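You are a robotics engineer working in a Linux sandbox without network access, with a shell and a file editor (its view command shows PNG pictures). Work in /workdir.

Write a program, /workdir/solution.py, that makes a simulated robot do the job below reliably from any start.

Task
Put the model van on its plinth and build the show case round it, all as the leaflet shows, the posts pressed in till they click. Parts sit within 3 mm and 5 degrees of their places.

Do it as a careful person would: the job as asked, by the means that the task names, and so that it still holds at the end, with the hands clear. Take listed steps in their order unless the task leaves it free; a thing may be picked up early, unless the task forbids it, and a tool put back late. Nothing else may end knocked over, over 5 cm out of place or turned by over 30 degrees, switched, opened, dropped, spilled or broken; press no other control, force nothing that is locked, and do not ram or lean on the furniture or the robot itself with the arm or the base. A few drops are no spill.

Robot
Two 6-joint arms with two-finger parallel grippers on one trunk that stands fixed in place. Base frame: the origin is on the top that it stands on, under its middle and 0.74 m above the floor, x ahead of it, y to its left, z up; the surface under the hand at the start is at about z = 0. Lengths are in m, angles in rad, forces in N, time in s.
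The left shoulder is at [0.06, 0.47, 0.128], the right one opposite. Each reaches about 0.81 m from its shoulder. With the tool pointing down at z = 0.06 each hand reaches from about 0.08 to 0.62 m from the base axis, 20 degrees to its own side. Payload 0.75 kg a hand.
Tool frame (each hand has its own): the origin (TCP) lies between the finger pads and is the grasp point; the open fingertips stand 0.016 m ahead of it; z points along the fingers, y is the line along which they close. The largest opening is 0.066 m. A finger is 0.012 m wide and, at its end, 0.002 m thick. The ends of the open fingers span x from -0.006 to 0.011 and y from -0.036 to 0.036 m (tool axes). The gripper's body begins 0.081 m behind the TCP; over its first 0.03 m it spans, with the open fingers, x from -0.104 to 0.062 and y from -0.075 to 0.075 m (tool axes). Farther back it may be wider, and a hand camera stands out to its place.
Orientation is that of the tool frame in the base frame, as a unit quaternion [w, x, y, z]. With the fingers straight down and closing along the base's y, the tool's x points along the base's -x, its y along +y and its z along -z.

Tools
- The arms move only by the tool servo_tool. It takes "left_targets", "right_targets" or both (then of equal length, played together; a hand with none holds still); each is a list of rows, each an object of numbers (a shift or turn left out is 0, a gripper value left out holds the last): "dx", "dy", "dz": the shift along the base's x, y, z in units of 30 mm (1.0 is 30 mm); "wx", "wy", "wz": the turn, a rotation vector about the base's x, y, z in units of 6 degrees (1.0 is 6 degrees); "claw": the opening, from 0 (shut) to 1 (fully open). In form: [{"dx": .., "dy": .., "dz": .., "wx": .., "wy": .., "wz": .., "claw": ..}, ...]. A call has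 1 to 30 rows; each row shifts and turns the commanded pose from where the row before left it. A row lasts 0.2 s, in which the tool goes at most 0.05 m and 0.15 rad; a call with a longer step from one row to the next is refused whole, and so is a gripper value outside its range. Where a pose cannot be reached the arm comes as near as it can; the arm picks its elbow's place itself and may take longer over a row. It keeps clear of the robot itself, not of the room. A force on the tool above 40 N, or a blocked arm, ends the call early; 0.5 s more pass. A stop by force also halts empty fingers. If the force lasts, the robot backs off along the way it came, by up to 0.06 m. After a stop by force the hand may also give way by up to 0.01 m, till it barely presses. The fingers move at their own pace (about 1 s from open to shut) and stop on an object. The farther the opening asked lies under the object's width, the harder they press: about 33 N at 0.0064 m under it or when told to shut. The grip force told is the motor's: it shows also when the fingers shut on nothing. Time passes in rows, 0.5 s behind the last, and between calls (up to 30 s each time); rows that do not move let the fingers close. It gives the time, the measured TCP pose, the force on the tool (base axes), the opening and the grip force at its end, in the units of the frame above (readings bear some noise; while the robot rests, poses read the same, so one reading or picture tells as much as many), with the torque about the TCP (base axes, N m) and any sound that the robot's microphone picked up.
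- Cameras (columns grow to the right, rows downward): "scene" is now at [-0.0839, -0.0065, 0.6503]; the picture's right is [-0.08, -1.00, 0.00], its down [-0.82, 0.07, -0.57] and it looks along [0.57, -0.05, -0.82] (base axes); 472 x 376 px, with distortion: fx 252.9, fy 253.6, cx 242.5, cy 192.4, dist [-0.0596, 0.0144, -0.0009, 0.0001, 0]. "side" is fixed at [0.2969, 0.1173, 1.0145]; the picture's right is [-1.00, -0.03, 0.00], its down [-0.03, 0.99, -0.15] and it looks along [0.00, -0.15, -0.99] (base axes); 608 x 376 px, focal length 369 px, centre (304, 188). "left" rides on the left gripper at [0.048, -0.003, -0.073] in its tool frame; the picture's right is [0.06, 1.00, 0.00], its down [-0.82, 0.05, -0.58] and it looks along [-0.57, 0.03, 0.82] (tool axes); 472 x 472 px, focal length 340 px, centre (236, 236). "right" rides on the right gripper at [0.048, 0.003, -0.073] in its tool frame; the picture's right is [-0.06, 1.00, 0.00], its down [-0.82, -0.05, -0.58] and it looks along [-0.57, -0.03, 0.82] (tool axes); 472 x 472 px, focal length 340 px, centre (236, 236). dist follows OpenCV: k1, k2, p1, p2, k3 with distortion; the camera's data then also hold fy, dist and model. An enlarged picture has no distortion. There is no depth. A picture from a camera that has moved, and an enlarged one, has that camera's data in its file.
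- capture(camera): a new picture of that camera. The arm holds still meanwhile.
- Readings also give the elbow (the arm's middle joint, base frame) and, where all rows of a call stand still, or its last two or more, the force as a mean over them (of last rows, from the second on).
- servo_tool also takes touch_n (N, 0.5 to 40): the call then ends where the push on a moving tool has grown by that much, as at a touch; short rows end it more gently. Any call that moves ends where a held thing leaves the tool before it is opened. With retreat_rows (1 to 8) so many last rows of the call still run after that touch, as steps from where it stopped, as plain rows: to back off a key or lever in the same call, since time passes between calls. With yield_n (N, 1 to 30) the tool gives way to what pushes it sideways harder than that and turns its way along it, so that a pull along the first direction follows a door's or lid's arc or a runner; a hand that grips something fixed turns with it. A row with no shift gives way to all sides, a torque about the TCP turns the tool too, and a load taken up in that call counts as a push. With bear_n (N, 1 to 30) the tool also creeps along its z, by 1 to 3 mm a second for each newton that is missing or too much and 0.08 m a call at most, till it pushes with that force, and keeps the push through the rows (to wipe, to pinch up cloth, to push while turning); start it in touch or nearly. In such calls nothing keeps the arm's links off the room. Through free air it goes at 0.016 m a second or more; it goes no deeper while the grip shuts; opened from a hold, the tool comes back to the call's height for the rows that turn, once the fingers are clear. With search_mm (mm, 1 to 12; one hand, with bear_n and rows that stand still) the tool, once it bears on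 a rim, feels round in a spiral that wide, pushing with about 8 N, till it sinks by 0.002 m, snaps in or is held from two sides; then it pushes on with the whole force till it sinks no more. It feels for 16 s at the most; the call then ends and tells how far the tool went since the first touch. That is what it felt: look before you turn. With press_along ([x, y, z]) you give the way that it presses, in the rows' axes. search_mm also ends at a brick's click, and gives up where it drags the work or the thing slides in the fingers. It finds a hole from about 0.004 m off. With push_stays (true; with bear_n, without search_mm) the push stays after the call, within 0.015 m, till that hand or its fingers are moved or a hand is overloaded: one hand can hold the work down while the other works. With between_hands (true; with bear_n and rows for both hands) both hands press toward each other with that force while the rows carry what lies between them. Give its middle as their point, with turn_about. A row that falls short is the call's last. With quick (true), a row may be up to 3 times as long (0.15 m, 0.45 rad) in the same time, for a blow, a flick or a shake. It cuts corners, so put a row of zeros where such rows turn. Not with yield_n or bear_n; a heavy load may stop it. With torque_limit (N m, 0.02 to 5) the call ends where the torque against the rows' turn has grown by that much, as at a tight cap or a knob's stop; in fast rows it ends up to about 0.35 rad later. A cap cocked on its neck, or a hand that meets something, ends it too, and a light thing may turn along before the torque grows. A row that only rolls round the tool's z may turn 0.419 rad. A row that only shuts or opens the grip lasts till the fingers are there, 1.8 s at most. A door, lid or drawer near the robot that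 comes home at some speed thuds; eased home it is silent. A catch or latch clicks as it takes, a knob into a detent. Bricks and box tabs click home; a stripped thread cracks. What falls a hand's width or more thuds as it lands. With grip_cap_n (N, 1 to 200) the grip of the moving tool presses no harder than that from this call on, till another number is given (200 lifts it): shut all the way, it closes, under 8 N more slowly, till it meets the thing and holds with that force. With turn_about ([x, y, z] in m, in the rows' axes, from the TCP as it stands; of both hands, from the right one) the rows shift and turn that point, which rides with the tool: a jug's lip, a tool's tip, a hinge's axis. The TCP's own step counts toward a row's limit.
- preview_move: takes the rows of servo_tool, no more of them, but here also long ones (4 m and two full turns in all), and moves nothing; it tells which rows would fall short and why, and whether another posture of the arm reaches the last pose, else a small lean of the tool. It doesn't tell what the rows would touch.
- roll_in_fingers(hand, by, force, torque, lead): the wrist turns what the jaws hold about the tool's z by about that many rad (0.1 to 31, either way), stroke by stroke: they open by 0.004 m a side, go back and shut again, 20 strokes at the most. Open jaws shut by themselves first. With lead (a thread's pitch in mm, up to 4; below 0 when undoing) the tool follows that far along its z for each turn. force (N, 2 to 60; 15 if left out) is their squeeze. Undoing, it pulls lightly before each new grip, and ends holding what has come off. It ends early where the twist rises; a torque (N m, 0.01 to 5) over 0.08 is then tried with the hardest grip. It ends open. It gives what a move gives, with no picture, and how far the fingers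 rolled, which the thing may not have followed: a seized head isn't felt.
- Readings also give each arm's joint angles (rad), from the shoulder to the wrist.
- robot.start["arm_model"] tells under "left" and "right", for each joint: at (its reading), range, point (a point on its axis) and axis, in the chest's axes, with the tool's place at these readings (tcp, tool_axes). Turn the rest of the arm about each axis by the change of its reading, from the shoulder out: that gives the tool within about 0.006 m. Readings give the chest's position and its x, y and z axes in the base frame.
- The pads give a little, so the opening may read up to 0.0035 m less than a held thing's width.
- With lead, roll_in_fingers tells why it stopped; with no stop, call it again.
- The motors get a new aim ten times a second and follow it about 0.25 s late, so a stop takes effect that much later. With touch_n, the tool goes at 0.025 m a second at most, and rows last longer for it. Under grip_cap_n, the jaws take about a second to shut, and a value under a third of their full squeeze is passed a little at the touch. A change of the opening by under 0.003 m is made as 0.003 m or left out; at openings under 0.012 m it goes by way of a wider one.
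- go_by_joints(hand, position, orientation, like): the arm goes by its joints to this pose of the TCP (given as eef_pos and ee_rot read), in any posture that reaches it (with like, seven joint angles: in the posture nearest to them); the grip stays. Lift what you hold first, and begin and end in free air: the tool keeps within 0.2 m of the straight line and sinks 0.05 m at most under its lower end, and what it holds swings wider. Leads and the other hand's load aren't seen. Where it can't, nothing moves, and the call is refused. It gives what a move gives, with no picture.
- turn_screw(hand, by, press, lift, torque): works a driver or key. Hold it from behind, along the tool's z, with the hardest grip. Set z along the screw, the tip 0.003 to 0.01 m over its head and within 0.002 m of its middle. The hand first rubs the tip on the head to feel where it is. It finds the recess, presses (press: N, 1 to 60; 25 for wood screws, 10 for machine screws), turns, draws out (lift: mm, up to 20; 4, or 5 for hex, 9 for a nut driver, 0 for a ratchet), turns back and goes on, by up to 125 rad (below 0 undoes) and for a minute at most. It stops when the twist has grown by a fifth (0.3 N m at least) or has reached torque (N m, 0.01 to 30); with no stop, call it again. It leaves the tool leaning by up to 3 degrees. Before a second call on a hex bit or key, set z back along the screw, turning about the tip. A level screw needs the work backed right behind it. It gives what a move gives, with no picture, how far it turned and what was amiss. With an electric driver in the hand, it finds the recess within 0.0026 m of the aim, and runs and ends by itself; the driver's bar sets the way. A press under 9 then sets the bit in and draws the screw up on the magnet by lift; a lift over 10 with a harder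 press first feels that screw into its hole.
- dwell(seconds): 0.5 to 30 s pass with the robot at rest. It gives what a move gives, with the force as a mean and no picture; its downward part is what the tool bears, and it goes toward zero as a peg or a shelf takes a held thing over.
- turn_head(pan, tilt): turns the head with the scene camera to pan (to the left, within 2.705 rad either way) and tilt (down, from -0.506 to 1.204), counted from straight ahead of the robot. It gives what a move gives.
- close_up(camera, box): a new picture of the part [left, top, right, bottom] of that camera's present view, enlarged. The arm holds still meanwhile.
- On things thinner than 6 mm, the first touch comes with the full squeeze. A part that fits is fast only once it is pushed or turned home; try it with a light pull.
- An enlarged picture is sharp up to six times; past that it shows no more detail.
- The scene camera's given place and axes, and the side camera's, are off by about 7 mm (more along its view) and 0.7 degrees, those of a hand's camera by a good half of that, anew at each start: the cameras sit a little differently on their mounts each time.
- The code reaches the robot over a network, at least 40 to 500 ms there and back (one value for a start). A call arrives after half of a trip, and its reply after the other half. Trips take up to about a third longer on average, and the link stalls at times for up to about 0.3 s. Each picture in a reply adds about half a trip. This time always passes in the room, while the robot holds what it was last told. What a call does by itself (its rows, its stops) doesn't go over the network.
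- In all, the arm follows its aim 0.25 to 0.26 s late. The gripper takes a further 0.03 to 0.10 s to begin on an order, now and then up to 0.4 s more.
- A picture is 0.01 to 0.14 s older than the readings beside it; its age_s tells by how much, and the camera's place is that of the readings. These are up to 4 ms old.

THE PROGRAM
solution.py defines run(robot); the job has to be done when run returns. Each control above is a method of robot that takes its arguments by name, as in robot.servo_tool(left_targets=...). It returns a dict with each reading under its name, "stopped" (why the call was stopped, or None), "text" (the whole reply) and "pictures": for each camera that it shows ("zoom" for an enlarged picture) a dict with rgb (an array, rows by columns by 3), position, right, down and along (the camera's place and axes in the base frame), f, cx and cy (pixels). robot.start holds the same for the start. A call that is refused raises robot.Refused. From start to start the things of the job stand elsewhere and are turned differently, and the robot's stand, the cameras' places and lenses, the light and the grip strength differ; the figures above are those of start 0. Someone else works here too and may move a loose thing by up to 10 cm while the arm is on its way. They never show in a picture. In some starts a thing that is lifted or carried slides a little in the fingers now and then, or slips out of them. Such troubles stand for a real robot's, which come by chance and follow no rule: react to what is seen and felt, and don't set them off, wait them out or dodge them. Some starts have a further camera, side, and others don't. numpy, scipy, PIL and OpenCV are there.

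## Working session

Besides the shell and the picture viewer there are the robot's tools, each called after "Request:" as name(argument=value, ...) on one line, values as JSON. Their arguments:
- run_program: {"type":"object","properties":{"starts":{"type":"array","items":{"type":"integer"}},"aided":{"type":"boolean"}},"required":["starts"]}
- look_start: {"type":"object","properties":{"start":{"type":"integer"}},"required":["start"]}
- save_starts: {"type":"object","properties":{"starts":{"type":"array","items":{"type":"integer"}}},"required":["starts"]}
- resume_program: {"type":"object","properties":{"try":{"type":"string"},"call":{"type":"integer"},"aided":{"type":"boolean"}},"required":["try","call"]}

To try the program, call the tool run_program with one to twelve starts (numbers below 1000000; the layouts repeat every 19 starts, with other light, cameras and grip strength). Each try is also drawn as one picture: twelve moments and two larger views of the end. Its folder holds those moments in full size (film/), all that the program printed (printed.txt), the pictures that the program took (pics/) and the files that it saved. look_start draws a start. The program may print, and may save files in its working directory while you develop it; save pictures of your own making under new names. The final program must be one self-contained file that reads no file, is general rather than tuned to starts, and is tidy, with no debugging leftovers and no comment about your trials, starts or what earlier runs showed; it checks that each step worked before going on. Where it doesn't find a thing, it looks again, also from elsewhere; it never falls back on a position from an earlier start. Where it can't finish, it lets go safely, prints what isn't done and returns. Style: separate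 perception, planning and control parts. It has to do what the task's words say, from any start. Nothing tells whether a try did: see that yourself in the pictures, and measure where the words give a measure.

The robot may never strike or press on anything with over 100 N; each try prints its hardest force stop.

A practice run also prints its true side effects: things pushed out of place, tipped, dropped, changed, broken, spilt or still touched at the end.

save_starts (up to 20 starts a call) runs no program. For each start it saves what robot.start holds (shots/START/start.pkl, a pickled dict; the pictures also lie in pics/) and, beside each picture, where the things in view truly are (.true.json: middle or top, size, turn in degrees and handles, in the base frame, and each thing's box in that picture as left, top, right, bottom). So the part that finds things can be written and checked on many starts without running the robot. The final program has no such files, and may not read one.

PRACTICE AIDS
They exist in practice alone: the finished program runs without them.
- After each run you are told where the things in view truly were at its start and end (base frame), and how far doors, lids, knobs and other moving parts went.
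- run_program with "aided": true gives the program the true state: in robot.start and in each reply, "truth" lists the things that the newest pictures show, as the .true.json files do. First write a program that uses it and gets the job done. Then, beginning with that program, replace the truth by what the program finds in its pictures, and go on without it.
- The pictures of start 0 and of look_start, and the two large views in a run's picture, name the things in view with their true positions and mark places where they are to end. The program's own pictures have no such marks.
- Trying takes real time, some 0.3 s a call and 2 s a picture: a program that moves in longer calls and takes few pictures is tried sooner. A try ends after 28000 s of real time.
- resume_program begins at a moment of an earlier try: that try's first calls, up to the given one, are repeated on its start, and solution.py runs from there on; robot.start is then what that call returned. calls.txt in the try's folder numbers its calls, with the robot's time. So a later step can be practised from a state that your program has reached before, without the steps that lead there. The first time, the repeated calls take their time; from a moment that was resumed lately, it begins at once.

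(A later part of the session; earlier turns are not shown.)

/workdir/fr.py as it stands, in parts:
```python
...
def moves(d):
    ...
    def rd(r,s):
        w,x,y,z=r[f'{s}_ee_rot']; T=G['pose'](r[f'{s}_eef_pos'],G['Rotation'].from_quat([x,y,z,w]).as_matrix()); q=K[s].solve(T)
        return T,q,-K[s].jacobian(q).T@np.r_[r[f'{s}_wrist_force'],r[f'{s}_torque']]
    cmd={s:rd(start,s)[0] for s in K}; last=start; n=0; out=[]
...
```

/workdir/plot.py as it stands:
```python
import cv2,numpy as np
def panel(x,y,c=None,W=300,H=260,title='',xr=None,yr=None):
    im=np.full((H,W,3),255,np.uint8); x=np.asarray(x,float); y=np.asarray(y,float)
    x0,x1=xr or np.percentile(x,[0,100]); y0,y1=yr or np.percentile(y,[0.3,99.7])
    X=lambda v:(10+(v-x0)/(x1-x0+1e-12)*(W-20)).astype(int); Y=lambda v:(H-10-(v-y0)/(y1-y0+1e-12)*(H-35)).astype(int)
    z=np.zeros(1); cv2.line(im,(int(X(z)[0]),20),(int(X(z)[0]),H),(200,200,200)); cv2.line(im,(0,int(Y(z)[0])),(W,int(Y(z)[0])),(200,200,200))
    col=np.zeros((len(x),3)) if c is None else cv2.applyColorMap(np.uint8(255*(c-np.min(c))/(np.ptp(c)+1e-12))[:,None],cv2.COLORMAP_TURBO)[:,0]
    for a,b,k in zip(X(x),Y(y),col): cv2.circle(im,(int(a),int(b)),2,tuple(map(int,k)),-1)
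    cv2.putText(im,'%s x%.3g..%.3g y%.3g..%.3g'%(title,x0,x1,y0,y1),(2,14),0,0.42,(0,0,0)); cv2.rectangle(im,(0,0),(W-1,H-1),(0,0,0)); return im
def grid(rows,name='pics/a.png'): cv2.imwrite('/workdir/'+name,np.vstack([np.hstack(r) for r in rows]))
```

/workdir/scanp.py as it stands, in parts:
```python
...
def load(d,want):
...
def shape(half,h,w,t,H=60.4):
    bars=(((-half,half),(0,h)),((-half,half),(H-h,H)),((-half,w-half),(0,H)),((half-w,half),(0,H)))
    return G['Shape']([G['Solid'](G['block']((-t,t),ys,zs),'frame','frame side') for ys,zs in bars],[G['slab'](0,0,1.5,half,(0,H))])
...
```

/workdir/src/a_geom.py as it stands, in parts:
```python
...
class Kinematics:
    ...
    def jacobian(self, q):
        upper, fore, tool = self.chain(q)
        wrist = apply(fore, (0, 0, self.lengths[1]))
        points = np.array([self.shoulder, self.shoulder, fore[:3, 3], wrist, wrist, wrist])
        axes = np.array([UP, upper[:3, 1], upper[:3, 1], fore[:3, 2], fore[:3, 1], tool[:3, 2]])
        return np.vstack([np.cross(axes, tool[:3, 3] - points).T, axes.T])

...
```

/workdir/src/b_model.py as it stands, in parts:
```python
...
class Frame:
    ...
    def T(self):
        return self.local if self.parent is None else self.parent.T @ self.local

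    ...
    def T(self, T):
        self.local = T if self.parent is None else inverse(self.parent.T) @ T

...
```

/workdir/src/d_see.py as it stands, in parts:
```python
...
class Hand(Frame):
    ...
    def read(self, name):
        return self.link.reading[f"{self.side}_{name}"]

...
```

```bash
cd /workdir && awk '/^#12 /,/^#21 /' runs/021_start8/o.txt | sed -E 's/\[[.0-9 /]{30,}\]//' | cut -c1-165 | head -70
```

```text
#12 look t=66 True  r[0.2 0 0.4 -0.1 -0.1 0.2] pl[0 0 -0] part[0.2 0 -0.2 0 -0.1 0] off[-1.2 -0.6 6 0.1 -0.1 0.3]
 c56 r n1 cmd[0.7 0.4 -2 -0.1 0.1 -0.2] did[-0.3 -1.1 0.8 -0.3 0.2 -0.2] F[-4 -7 -6] op45.4 off[-1.6 -1.9 6.8 -0.2 0 0.1]
 c57 r n1 cmd[0.9 1.1 -2.1 0.1 0 -0.1] did[0.9 1.4 2.4 0.4 -0.2 0] F[-7 -11 -5] op45.4 off[-0.5 -0.3 9.2 0.2 -0.2 0.2]
 c58 r n1 cmd[0.4 0.2 -2.9 -0.1 0.1 -0.1] did[0.4 0.5 0.1 0.2 -0.2 0] F[-5 -8 -3] op45.4 off[0 0.3 9.3 0.3 -0.4 0.2]
 c59 r n1 cmd[0.1 -0.1 -2.9 -0.2 0.2 -0.1] did[1.1 1.2 0.4 0.4 0.1 -0.2] F[-2 -2 0] op45.4 off[1 1.7 9.8 0.7 -0.3 -0.1]
 c60 r n1 cmd[-0.5 -0.8 -3 -0.5 0.2 0] did[0.9 0.2 -0.2 0.1 -0.1 0] F[0 2 3] op45.4 off[2 1.9 9.6 0.8 -0.3 -0.1]
 c61 r n1 cmd[-1.1 -0.9 -3 -0.5 0.2 0] did[-1.9 -2.7 -6 -1 0.6 0] F[-8 -14 -1] op45.4 off[-0.3 -1.2 3.5 -0.2 0.3 -0.1]
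 c62 r n1 cmd[0 0.7 -2 0.1 -0.2 0.1] did[1.3 2.1 -0.4 0.5 -0.3 0] F[3 6 2] op45.4 off[1.2 1.1 3.1 0.3 0 -0.1]
 c63 r n1 cmd[-0.7 -0.6 -2 -0.2 0 0.1] did[-0.2 -0.8 -1.7 -0.2 0 0] F[-2 -4 -0] op45.4 off[1 0.2 1.4 0.2 0 -0.1]
 c64 r n1 cmd[-0.6 -0.1 -2 -0.1 0 0.1] did[-0.3 0 -0.6 -0.1 0.1 0] F[3 4 2] op45.4 off[0.7 0.2 0.8 0.1 0 -0.1]
 c65 r n1 cmd[-0.4 -0.1 -2 -0.1 0 0.1] did[0 0 -0.5 0 -0.2 -0.2] F[5 9 7] op45.4 off[0.8 0.2 0.3 0.1 -0.1 -0.4]
#13 look t=78 True  r[-0.4 0.2 -0.1 0.1 0 0] pl[0 0 -0] part[0.1 0 0 0 0.2 0] off[0.6 0.3 0.2 0 -0.1 -0.4]
 c70 r n2 cmd[0 0 0 0 0 0] did[-0.2 0.1 -0.3 0 0 0.2] F[0 1 4] op61.4 off[0.6 0.3 0.2 0 -0.1 -0.4]
 c71 r n4 cmd[0.2 0 40 0 0 -0.2] did[-2.8 -3.4 21.2 -1.8 1 0.1] F[1 1 -7] op61.4 off[0.6 0.3 0.2 0 -0.1 -0.4]
 c72 r n2 cmd[2.8 3.4 18.9 1.8 -1 -0.1] did[2.2 4.5 17.9 1.7 -0.9 -0.1] F[1 2 -7] op61.4 off[0.6 0.3 0.2 0 -0.1 -0.4]
#14 look t=86 True  r[0.7 -0.1 0.2 0 0 0] pl[0 0 0] part[-0.1 0.2 -0.2 0.1 0.2 0] off[0.6 0.4 0.1 0.1 0.1 -0.3]
END van True t=86 [0.6 0.4 0.1 0.1 0.1 -0.3]
== saved done at call 76
PICK post left cost 2.0 from [90 161 9] toolz [0 -0.62 -0.79]
 c77 r n23 cmd[-11.4 -386 151.6 36.3 3.8 -3.9] did[-4.9 -378.2 174.4 40.3 0.7 0.3] F[9 -1 4] op65.4 
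 c78 l n15 cmd[98.5 -203.2 -131.8 0 -0.8 4.6] did[95.2 -205.2 -126.8 0.7 -0.1 4.3] F[-10 6 1] op32.0 
#15 look t=99 True [.95/165 1.00/36 .95/198] l[0.5 7.2 -8.4 0.6 0.6 0.3] part[-0.1 -0.1 0.2 0.1 0 -0.1]
 c81 l n5 cmd[2 -43.7 -10.9 -1.1 -1 0] did[1.4 -41.2 -14 -0.6 -1 -0.1] F[-10 5 1] op32.0 
#16 look t=102 True [.90/129 1.00/85 .94/214] l[0.4 -0.5 0.3 0 0 -0.1] part[0.1 0.3 0.6 -0.3 -0.1 0]
 c84 l n1 cmd[-0.4 -0.1 -8.3 -0.4 0 0] did[3.1 -2.6 -3.1 -0.7 -0.5 0.1] F[1 0 5] op32.0 
 c85 l n1 cmd[-2.9 1.9 -8.3 0.2 0.5 -0.1] did[-3.2 0.7 -7.8 -0.1 0.3 0.2] F[2 -1 5] op32.0 
 c86 l n1 cmd[-0.3 1.3 -7.4 0.3 0.2 -0.3] did[-0.5 0.6 -6.9 0.3 0.3 -0.7] F[0 -1 4] op32.0 
 c87 l n1 cmd[0.2 0.9 -5 0 0 0.3] did[-1.1 1.2 -5.2 0.2 -0.1 0.1] F[2 -1 4] op32.0 
 c88 l n1 cmd[1.1 -0.1 -3.3 -0.1 0.1 0.2] did[0.4 -0.1 -4.3 0 0.1 0] F[-1 1 4] op32.0 
 c89 l n1 cmd[0.8 -0.1 -2.1 -0.1 -0.1 0.2] did[2 -0.2 -0.3 -0.1 -0.4 0.6] F[1 -1 6] op32.0 
 c90 l n1 cmd[-0.8 0 -2.2 0 0.3 -0.2] did[-0.1 -0.3 -3 0 0.5 0.1] F[0 1 4] op32.0 
 c91 l n1 cmd[-0.7 0.3 -2.2 0 -0.1 -0.3] did[-0.9 0.2 -1.3 -0.1 -0.2 -0.2] F[2 0 5] op32.0 
 c92 l n1 cmd[0 0.1 -2.1 0.1 0 -0.1] did[0.1 -0.1 -2.4 0 0 -0.1] F[1 -2 5] op32.0 
 c93 l n2 cmd[0 0 0 0 0 0] did[0 0.2 -0.5 -0.1 -0.2 -0.2] F[0 0 4] op13.0 
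 c94 l n3 cmd[0.6 -0.4 28.5 -0.1 0 0] did[-2.2 3.1 11.2 1.1 1.6 0.1] F[2 -2 -10] op14.1 
 c95 l n2 cmd[2.5 -3.2 17.2 -1.1 -1.6 -0.1] did[3.8 -2.7 15.8 -0.8 -1.3 -0.2] F[1 -2 -7] op12.8 
 c96 l n17 cmd[-46.7 -246.7 17.2 -2 0 0.2] did[-43.3 -243.5 23.7 -0.8 -2 0.6] F[1 -1 4] op12.8 off[5.2 -2.4 42.5 -0.7 -1.8 0.3]
#17 look t=119 True  l[2.8 -0.3 3.8 -0.1 0.1 -0.1] pl[-0.6 0.3 0.1] part[-1.2 0.8 2.3 -0.2 -6.8 0.8] off[9 -5.6 44.2 -7.5 -2.4 -0.4]
 c101 l n3 cmd[-5.5 -2.4 -8.8 5.9 2.1 0.4] did[-5.1 -0.8 -10.7 6 2.2 0.6] F[-14 20 -4] op12.6 off[1.5 0.2 33.7 -1.5 -0.2 0.2]
 c102 l n1 cmd[-1.2 -1.5 -6.5 1.2 0.2 -0.2] did[-0.7 -1.2 -6.4 1.2 0.5 -0.5] F[-14 21 -4] op12.6 off[0.3 0.4 27.4 -0.3 0.2 -0.3]
 c103 l n1 cmd[-0.5 -0.5 -4.2 0.2 -0.2 0.2] did[-0.7 -1.9 -2.3 0.1 -0.4 0] F[4 -5 5] op12.6 off[0.1 -1.4 25.1 -0.2 -0.2 -0.3]
 c104 l n1 cmd[0.1 1 -3.5 0.1 0.2 0.2] did[1 1.4 -9.7 0.4 0.2 0.5] F[10 -15 2] op12.8 off[0.8 0.5 15.4 0.3 0 0.2]
 c105 l n1 cmd[-0.7 -0.1 -2.1 -0.2 0 -0.1] did[0 0.2 -3.4 0.1 0 0.2] F[11 -14 3] op12.8 off[0.8 0.8 12.1 0.3 0 0.4]
#18 look t=127 True  l[-1 0.5 -0.7 0 0 -0.2] pl[-0.6 0.2 0.1] part[-0.9 0.2 0.9 -0.3 -1 -0.8] off[0 0.2 10.9 -0.6 0.2 1]
 c110 l n1 cmd[-0.3 -0.6 -2.7 0.4 -0.1 -0.6] did[-0.6 0.5 2.5 0.1 -0.1 -0.5] F[-13 21 -3] op12.8 off[-0.4 0.9 13.4 -0.5 0.1 0.5]
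 c111 l n1 cmd[0.1 -0.9 -3.5 0.3 0 -0.3] did[-0.1 -0.3 -1.2 0.3 -0.2 -0.3] F[-6 12 2] op12.8 off[-0.3 1 12.3 -0.2 -0.1 0.2]
 c112 l n1 cmd[0.2 -0.7 -3.1 0.1 0 -0.1] did[0.3 -0.9 -1.6 0.1 -0.1 -0.1] F[-13 20 -0] op12.6 off[0.2 0.2 10.7 -0.1 -0.2 0.1]
 c113 l n1 cmd[0 -0.2 -2.6 0.1 0.1 0] did[0.1 -0.4 -0.1 -0.1 0.1 0.1] F[-9 13 3] op12.6 off[0.2 -0.4 10.6 -0.2 -0.1 0.1]
 c114 l n1 cmd[-0.1 0.1 -2.6 0.1 0.1 -0.1] did[0.5 -1.5 -0.7 -0.3 -0.2 0] F[4 -6 8] op12.6 off[0.9 -2.2 9.9 -0.5 -0.3 0.2]
 c115 l n1 cmd[-0.4 1 -2.4 0.3 0.2 -0.1] did[0 -0.1 -0.1 0 0.1 -0.3] F[-11 18 2] op12.6 off[0.8 -2.4 9.8 -0.6 -0.2 -0.1]
 c116 l n1 cmd[-0.4 1 -2.3 0.3 0.1 0.1] did[-0.2 -0.1 -0.1 -0.1 0 -0.3] F[6 -9 11] op12.6 off[0.6 -2.6 9.7 -0.6 -0.2 -0.4]
 c117 l n1 cmd[-0.3 1.1 -2.3 0.4 0.1 0.2] did[0 0.1 0 -0.2 0 0.3] F[11 -15 13] op12.6 off[0.6 -2.8 9.7 -0.9 -0.2 -0.1]
 c118 l n3 cmd[1.1 -3.6 20.4 -2.2 -0.8 -0.1] did[-0.5 0.8 0.6 0.2 0 -0.2] F[-5 8 -2] op12.6 off[0.1 -1.7 10.3 -0.6 -0.1 -0.3]
#19 look t=138 True  l[0.1 0.1 0 0 0 0.1] pl[-0.8 0.3 0] part[1.3 -0.3 0 0.1 0.8 0.2] off[0.2 -0.6 9.7 0.1 -0.2 -0.4]
 c123 l n2 cmd[0.1 0 19.4 0 0 0.1] did[-1.1 -1.3 24.1 -0.4 0 0] F[-14 22 -3] op12.6 off[-0.9 -2.3 33.7 -0.2 -0.1 -0.4]
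#20 look t=143 True  l[0.1 0.2 0.3 0 0 -0.1] pl[-1 0.4 -0.1] part[-1.1 0 -2.5 -0.2 0.2 -0.2] off[-0.3 -1.9 36.9 0 -0.2 0]
 c128 l n1 cmd[0.4 1.5 -7.4 0 0.2 0] did[0.1 1 -13.5 0.5 0.2 0] F[9 -15 3] op12.6 off[-0.5 -0.4 23.4 0.5 0 0]
 c129 l n1 cmd[0.4 0.7 -2.8 -0.3 0 0] did[0.1 -0.4 -2.3 -0.5 0 0.2] F[13 -21 6] op12.6 off[-0.4 -1.3 21 -0.1 0 0.2]
 c130 l n1 cmd[0.3 1 -2 0.1 0 -0.1] did[-0.4 0.1 0.3 -0.3 0 -0.4] F[3 -4 2] op12.6 off[-0.7 -1.5 21.3 -0.3 0 -0.2]
 c131 l n1 cmd[0.6 0.9 -2.1 0.3 0 0.2] did[0.5 0.7 -0.3 -0.4 0.3 0] F[13 -19 7] op12.6 off[-0.6 -1.2 21 -0.7 0.3 -0.3]
 c132 l n1 cmd[0.2 0.3 -2 0.5 -0.2 0.2] did[-0.2 -0.1 -0.1 0.1 -0.2 0.2] F[9 -15 5] op12.6 off[-0.6 -1.1 20.9 -0.6 0.1 0]
 c133 l n1 cmd[0.4 0.3 -2 0.5 -0.1 0] did[-0.5 1.1 0.2 0.6 -0.3 -0.1] F[-4 7 1] op12.6 off[-0.8 0.6 21.1 0 -0.1 -0.1]
 c134 l n1 cmd[0.8 -0.5 -2.1 0 0.1 0.1] did[0 0 -0.1 0 0 0] F[-5 8 3] op12.6 off[-0.8 0.6 21 0 -0.1 -0.1]
 c135 l n1 cmd[0.8 -0.5 -2 0 0.1 0.1] did[0.4 -0.5 -0.1 -0.1 0.1 0.5] F[-13 20 1] op12.6 off[-0.6 -0.1 20.9 -0.1 0 0.4]
 c136 l n1 cmd[0.4 -0.1 -2 0.1 0 -0.3] did[0.1 -0.1 0 0 0 0] F[-4 7 6] op12.6 off[-0.5 -0.2 20.9 -0.1 0 0.4]
 c137 l n1 cmd[0.4 0 -2 0.1 0 -0.3] did[0.8 -1.1 -0.1 0.1 0.2 -0.3] F[-13 19 4] op12.8 off[0.2 -1.2 20.8 -0.1 0.1 0]
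 c138 l n1 cmd[-0.3 0.9 -2 0.1 -0.1 0] did[0.1 -0.8 -0.2 -0.3 -0.4 0] F[9 -15 12] op12.8 off[0.8 -2.3 20.6 -0.3 -0.3 0]
 c139 l n2 cmd[-2.8 -3.1 17.9 -1.9 -0.1 0] did[-0.3 0.3 0.2 -0.2 0.2 -0.3] F[6 -10 1] op12.8 off[0.2 -2.2 20.7 -0.5 0 -0.3]
#21 look t=157 True  l[-0.1 -0.2 -0.2 0 -0.1 0] pl[-1 0.3 -0.1] part[-1.7 -1.3 -6.5 1.1 2.8 -1] off[-1.2 -0.2 26.9 2.3 1.3 -0.1]
```

```bash
cd /workdir && python - <<'EOF'
s=open('fr.py').read()
s=s.replace("return T,q,-K[s].jacobian(q).T@np.r_[r[f'{s}_wrist_force'],r[f'{s}_torque']]","""J=K[s].jacobian(q); F=np.array(r[f'{s}_wrist_force']); M=np.array(r[f'{s}_torque'])
        return T,q,-J.T@np.r_[F,M+np.cross(-T[:3,2]*K[s].lengths[2],F)]""")
open('fr.py','w').write(s)
EOF
python - <<'EOF'
from fr import *
from plot import *
rows=[]
for i,(d,s) in enumerate((('021_start5','right'),('021_start5','left'),('021_start8','left'))):
    M=[m for m in moves(d) if m['s']==s and m['op']>0.001]
    dq=np.array([m['q1']-m['q0'] for m in M]); t=np.array([m['t1'] for m in M]); q=np.array([m['q1'] for m in M])
    rows.append([panel(np.arcsinh(dq[:,j]/0.002),t[:,j],q[:,1],title=f'j{j}') for j in range(6)])
grid(rows)
EOF
```

```text
(no output)
```

View /workdir/pics/a.png

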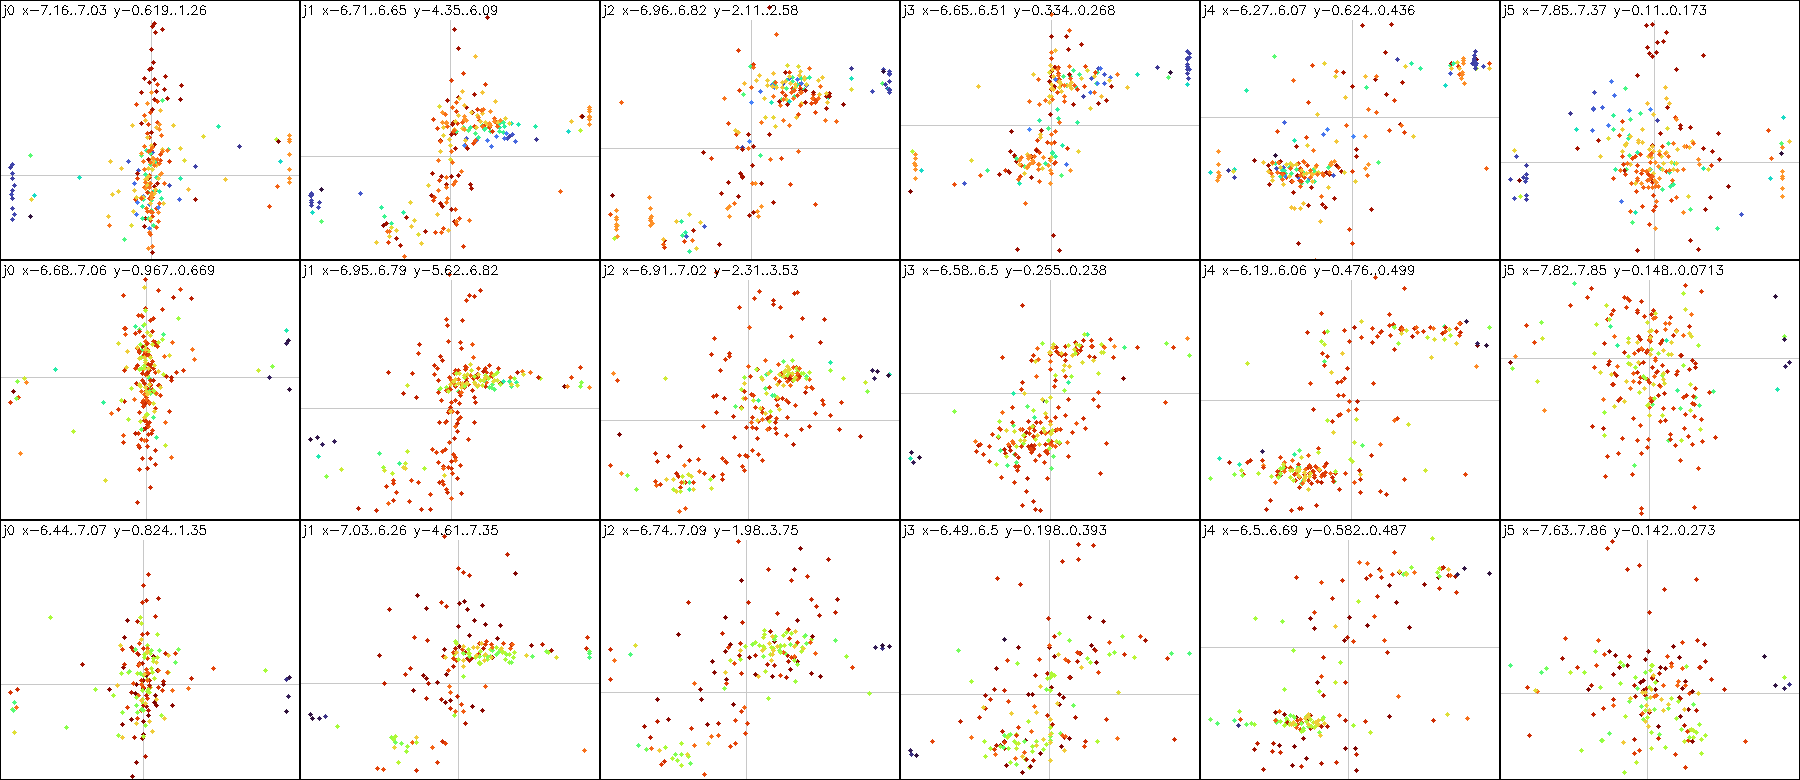

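```bash
cd /workdir && python - <<'EOF'
from fr import *
np.set_printoptions(precision=1)
M=[m for m in moves('021_start8') if 101<=m['n']<=139]
for m in M: print(m['n'],'dc',((m['c1']-m['c0'])*1e3).round()[1:5],'dq',((m['q1']-m['q0'])*1e3).round()[1:5],'tau',m['t1'][1:5].round(2), '%.2f'%m['q1'][2])
from plot import *
rows=[]
for i,(d,s) in enumerate((('021_start5','right'),('021_start5','left'),('021_start8','left'))):
    M=[m for m in moves(d) if m['s']==s and m['op']>0.001 and np.abs(m['q1']-m['q0']).max()<0.06]
    de=np.array([m['c1']-m['c0']-m['q1']+m['q0'] for m in M]); t=np.array([m['t1']-m['t0'] for m in M]); q=np.array([m['q1'] for m in M])
    rows.append([panel(de[:,j]*1e3,t[:,j],q[:,2],title=f'j{j}') for j in range(6)])
    print(d,s,[round(float(np.sign(de[:,j]@t[:,j])*np.std(t[:,j])/np.std(de[:,j])),0) for j in range(6)],[round(float(np.corrcoef(de[:,j],t[:,j])[0,1]),2) for j in range(6)])
grid(rows)
EOF
```

```text
101 dc [  87. -176.   90.  174.] dq [  82. -157.   86.  160.] tau [ 1.8 -0.9  0.1  0.3] 0.53
102 dc [ 27. -38.  14.  28.] dq [ 32. -47.   8.  37.] tau [ 2.  -0.7  0.1  0.3] 0.48
103 dc [  1.  10.   7. -11.] dq [ 5. -2.  8. -6.] tau [ 1.4  1.   0.1 -0.3] 0.48
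104 dc [ -2.  15.  -1. -10.] dq [  3.  24.   1. -20.] tau [-1.5  0.5 -0.  -0.3] 0.51
105 dc [ -4.  16.  -5. -14.] dq [ -1.  12.   1. -11.] tau [-0.9  0.8 -0.  -0.3] 0.52
110 dc [ 11. -14.   2.  10.] dq [-1. -7.  1. 11.] tau [ 1.8 -0.8 -0.   0.4] 0.51
111 dc [ 12. -12.   2.   5.] dq [ 6. -9.  4.  7.] tau [ 2.4  0.1  0.1 -0.3] 0.50
112 dc [ 8. -6. -1.  1.] dq [ 7. -9.  2.  2.] tau [ 3.1 -0.2 -0.1  0.1] 0.49
113 dc [ 4.  1. -2. -2.] dq [ 2. -2. -2. -0.] tau [ 3.4  0.3 -0.2 -0.5] 0.49
114 dc [ 3.  2. -1. -2.] dq [ 3. -2. -1. -7.] tau [ 3.1  1.9 -0.2 -0.5] 0.49
115 dc [ 1.  4. -0.  2.] dq [ 3. -5. -4.  4.] tau [4.2 0.8 0.1 0.4] 0.48
116 dc [-0.  7.  2. -1.] dq [ 1. -1. -3.  1.] tau [ 4.3  2.8 -0.2 -0.5] 0.48
117 dc [-1.  7.  4. -1.] dq [ -7.  14.  -2. -12.] tau [ 4.7  3.6 -0.  -0.5] 0.50
118 dc [-24.  -8. -12.  -7.] dq [-1. -1.  1.  7.] tau [ 0.5 -0.3 -0.1  0.3] 0.50
123 dc [  3. -71.  10.  65.] dq [  1. -80.   7.  70.] tau [ 2.5 -0.2  0.1  0.3] 0.42
128 dc [ -7.  38.  -7. -27.] dq [  2.  39.  -3. -30.] tau [-1.2  0.4 -0.1 -0.3] 0.45
129 dc [ -9.  29.  -8. -23.] dq [ -8.  26.  -8. -25.] tau [-0.4  1.4 -0.1 -0.5] 0.48
130 dc [-3. 12. -3. -7.] dq [-4.  9. -7. -6.] tau [ 0.2  0.6 -0.2  0.1] 0.49
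131 dc [ 1.  4.  4. -1.] dq [ -5.  13. -12.  -8.] tau [ 0.4  1.8  0.1 -0.4] 0.50
132 dc [ 5. -5. 13.  5.] dq [-2.  4.  6. -4.] tau [ 0.   1.3  0.2 -0.2] 0.50
133 dc [ 6. -8.  8.  7.] dq [ 0. -5. 12. 10.] tau [2.  0.5 0.2 0.2] 0.50
134 dc [ 6. -5. -1. -0.] dq [ 0.  0. -0. -0.] tau [3.  0.9 0.1 0. ] 0.50
135 dc [ 6. -5. -1. -0.] dq [ 0.  1.  0. -5.] tau [4.3 0.5 0.1 0.1] 0.50
136 dc [ 6. -6. -2.  3.] dq [ 1. -2.  0.  1.] tau [ 3.9  1.2  0.  -0.6] 0.50
137 dc [ 5. -4. -2.  2.] dq [ 15. -29.  -2.  18.] tau [ 5.8  1.5 -0.   0.1] 0.47
138 dc [ -6.  18.   0. -12.] dq [ -4.  10.   2. -14.] tau [ 4.   3.1  0.1 -0.6] 0.48
139 dc [-26.   2. -17.  -5.] dq [ -1.   3. -10.   0.] tau [-1.   0.4 -0.1  0.1] 0.48
021_start5 right [270.0, 242.0, 170.0, 56.0, 51.0, 13.0] [0.21, 0.76, 0.39, 0.08, 0.2, 0.26]
021_start5 left [225.0, 204.0, 164.0, 31.0, 56.0, -11.0] [0.14, 0.74, 0.43, 0.14, 0.24, -0.08]
021_start8 left [156.0, 212.0, 173.0, 28.0, -78.0, 15.0] [0.32, 0.84, 0.4, 0.44, -0.1, 0.13]
```

View /workdir/pics/a.png

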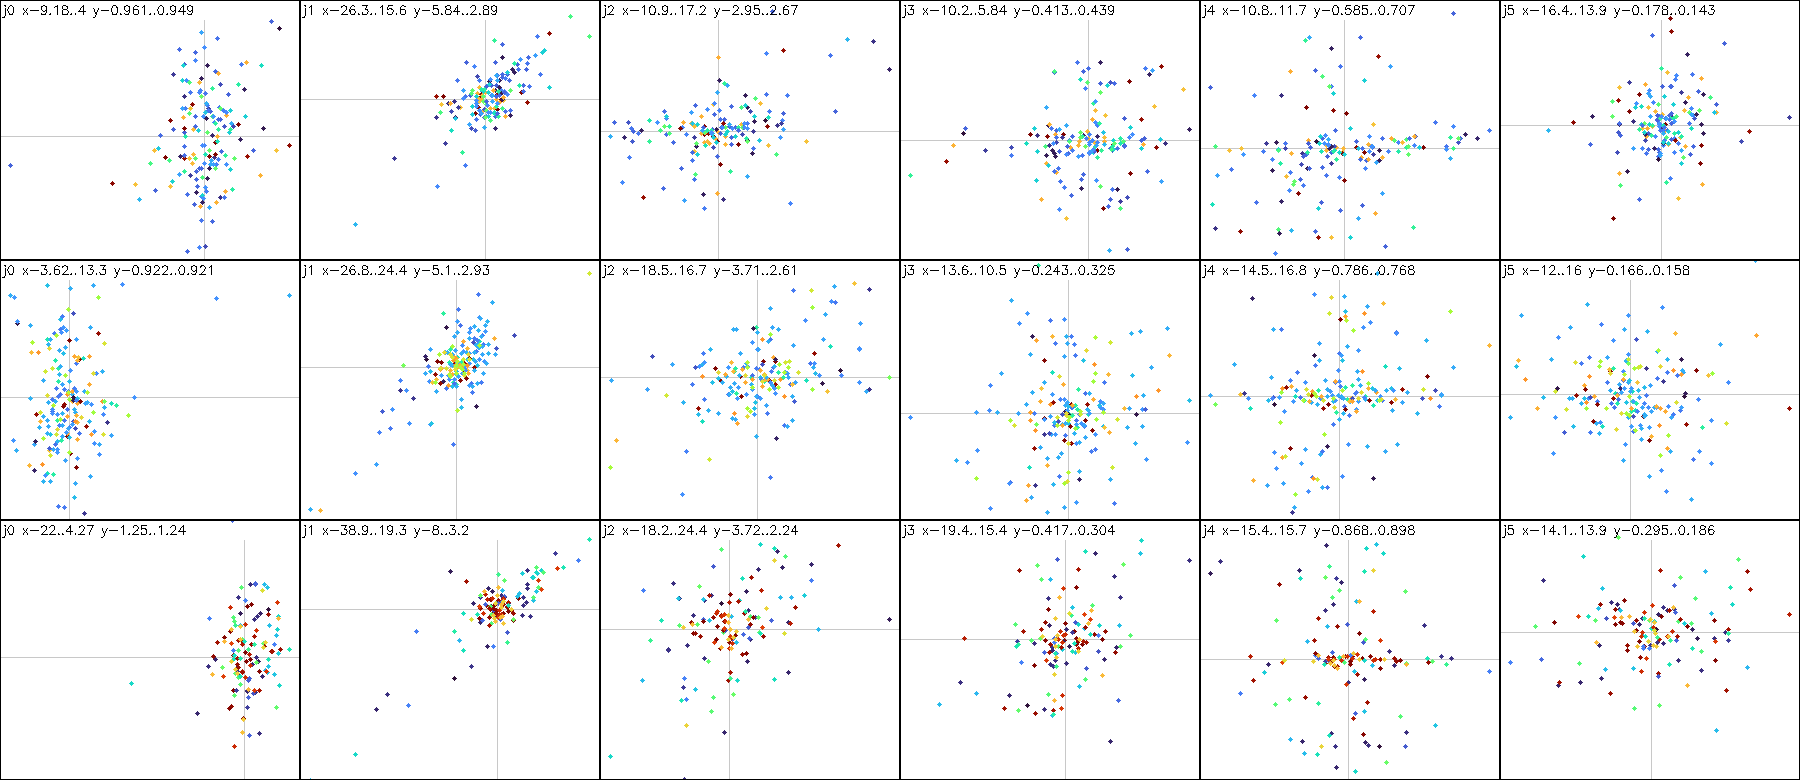

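```bash
cd /workdir && python -c "
import cv2,glob,numpy as np
ims=[cv2.imread(glob.glob('runs/021_start8/L%03d_*'%k)[0]) for k in (19,21)]
W=max(i.shape[1] for i in ims)
cv2.imwrite('pics/a.png',np.vstack([np.pad(i,((0,0),(0,W-i.shape[1]),(0,0))) for i in ims]))"; grep -E '^#(1[7-9]|2[0-6]) ' runs/021_start8/o.txt | cut -c1-220
```

```text
#17 look t=119 True [.93/464 .93/464 .93/464 .91/401 .94/284 .63/187 .84/139 .85/140 .92/1394] l[2.8 -0.3 3.8 -0.1 0.1 -0.1] pl[-0.6 0.3 0.1] part[-1.2 0.8 2.3 -0.2 -6.8 0.8] off[9 -5.6 44.2 -7.5 -2.4 -0.4]
#18 look t=127 True [.92/501 .92/501 .92/496 .95/309 .98/262 .86/150 .85/150 .83/150 .93/1213] l[-1 0.5 -0.7 0 0 -0.2] pl[-0.6 0.2 0.1] part[-0.9 0.2 0.9 -0.3 -1 -0.8] off[0 0.2 10.9 -0.6 0.2 1]
#19 look t=138 True [.93/500 .93/500 .93/500 .96/316 .97/243 .84/147 .82/150 .83/149 .94/1201] l[0.1 0.1 0 0 0 0.1] pl[-0.8 0.3 0] part[1.3 -0.3 0 0.1 0.8 0.2] off[0.2 -0.6 9.7 0.1 -0.2 -0.4]
#20 look t=143 True [.93/476 .93/476 .93/462 .93/353 .97/266 .79/175 .86/182 .85/181 .94/1337] l[0.1 0.2 0.3 0 0 -0.1] pl[-1 0.4 -0.1] part[-1.1 0 -2.5 -0.2 0.2 -0.2] off[-0.3 -1.9 36.9 0 -0.2 0]
#21 look t=157 True [.93/496 .93/496 .93/496 .93/325 .96/260 .79/162 .82/159 .93/166 .93/1246] l[-0.1 -0.2 -0.2 0 -0.1 0] pl[-1 0.3 -0.1] part[-1.7 -1.3 -6.5 1.1 2.8 -1] off[-1.2 -0.2 26.9 2.3 1.3 -0.1]
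#22 look t=163 True [.92/481 .92/481 .92/466 .93/351 .98/255 .80/163 .84/160 .77/175 .93/1244] l[0 0.1 0.2 0 0 0] pl[-0.9 0.3 -0.1] part[2.9 -0.3 -2.1 0 4.1 -0.6] off[-1.7 -0.3 26.5 3.2 0.1 0.9]
#23 look t=167 True [.92/482 .92/482 .92/467 .93/349 .97/257 .85/157 .83/157 .84/166 .92/1245] l[0 0 0 0 0 -0] pl[-0.9 0.3 -0.1] part[0.2 0 0.2 0.1 0.1 0.2] off[-1.7 -0.1 26.2 3.3 0.1 0.7]
#24 look t=180 True [.93/471 .93/471 .93/456 .93/375 .98/254 .84/164 .83/166 .84/162 .93/1270] l[0 0 -0.2 0 0 0] pl[-0.8 0.4 -0.1] part[2.2 -0.5 -1.1 0.4 1.8 -0.3] off[-1.4 -0.5 24.8 1.3 0.6 0.3]
#25 look t=188 True [.91/459 .92/459 .91/458 .92/364 .97/244 .68/157 .82/157 .87/157 .93/1233] l[0.1 -0.1 0 0 0 0.1] pl[-0.9 0.3 0] part[4.9 0.3 -1.8 -0.5 6.8 0] off[-2 -0.8 22.6 5.6 -1.1 0.2]
#26 look t=195 True [.93/462 .93/462 .93/448 .90/499 .96/259 .82/168 .87/159 .87/159 .92/1422] l[0.1 -0.1 0.1 0 0.1 0] pl[-0.8 0.4 -0.1] part[1.1 0.2 1.2 0.3 -0.3 0.6] off[-0.9 -1.9 31.3 -0.8 -0.2 -0.5]
```

View /workdir/pics/a.png

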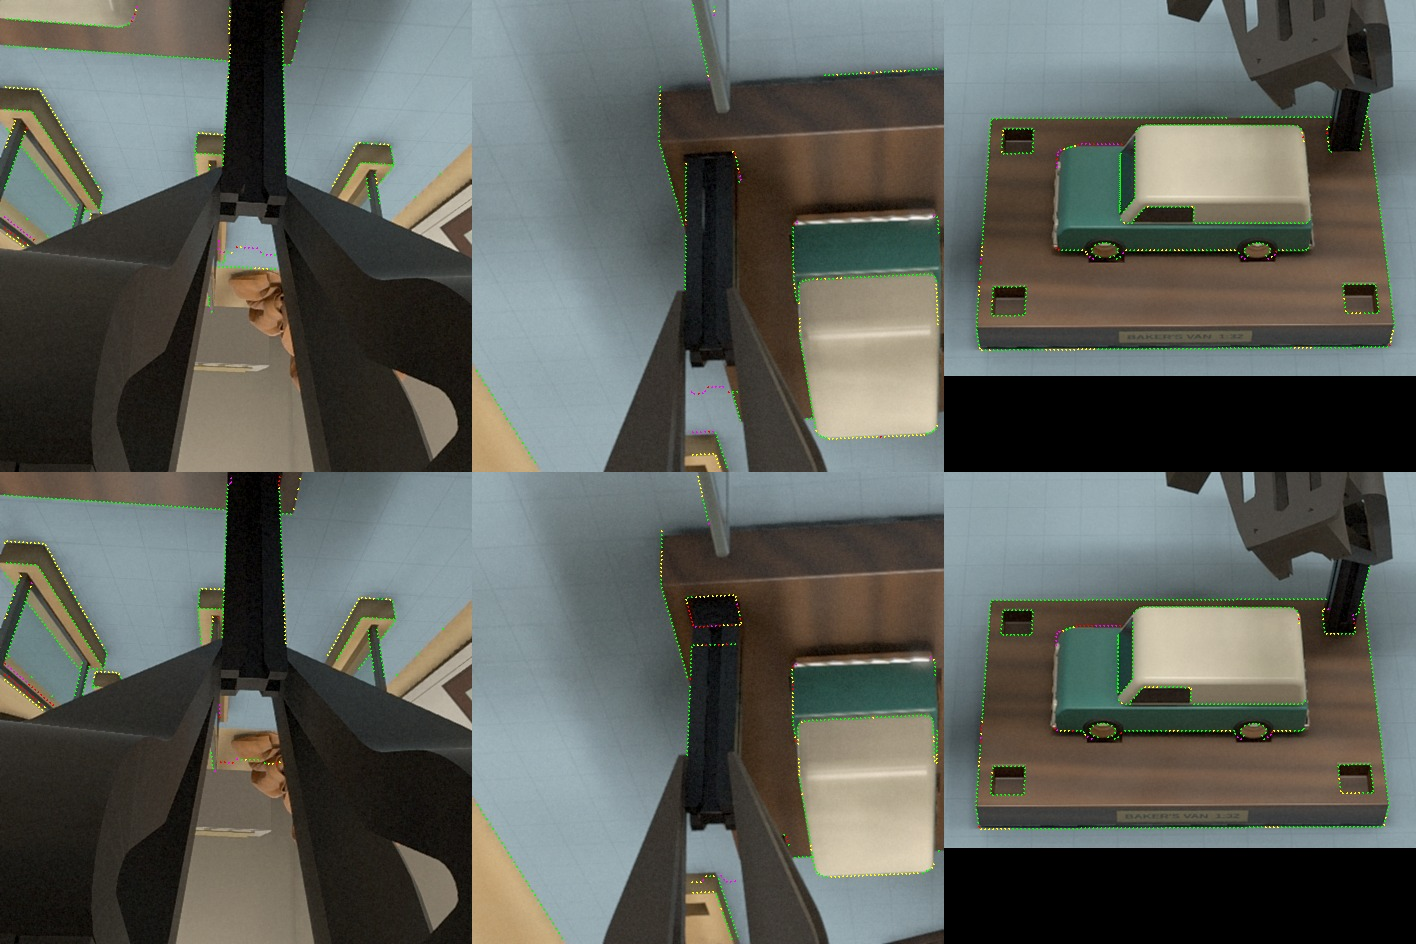

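```bash
cd /workdir && python - <<'EOF'
import pickle,cv2,numpy as np
f=open('runs/021_start8/looks.pkl','rb'); R={}
while True:
    L=pickle.load(f)
    R[L['id']]=L['pics']
    if L['id']>26: break
def g(im): return (255*(im[:,:,::-1]/255.)**0.5).astype(np.uint8)
rows=[[],[],[]]
for k in (17,19,20,21,22,25):
    rows[0].append(cv2.resize(g(R[k][1]['rgb'])[90:400,170:320],None,fx=2,fy=2,interpolation=cv2.INTER_CUBIC))
    rows[1].append(cv2.resize(g(R[k][0]['rgb'])[140:240,200:300],None,fx=3,fy=3,interpolation=cv2.INTER_CUBIC))
    rows[2].append(cv2.resize(g(R[k][2]['rgb'])[60:180,350:450],None,fx=3,fy=3,interpolation=cv2.INTER_CUBIC))
cv2.imwrite('pics/a.png',np.vstack([np.hstack(r) for r in rows]))
EOF
```

```text
(no output)
```

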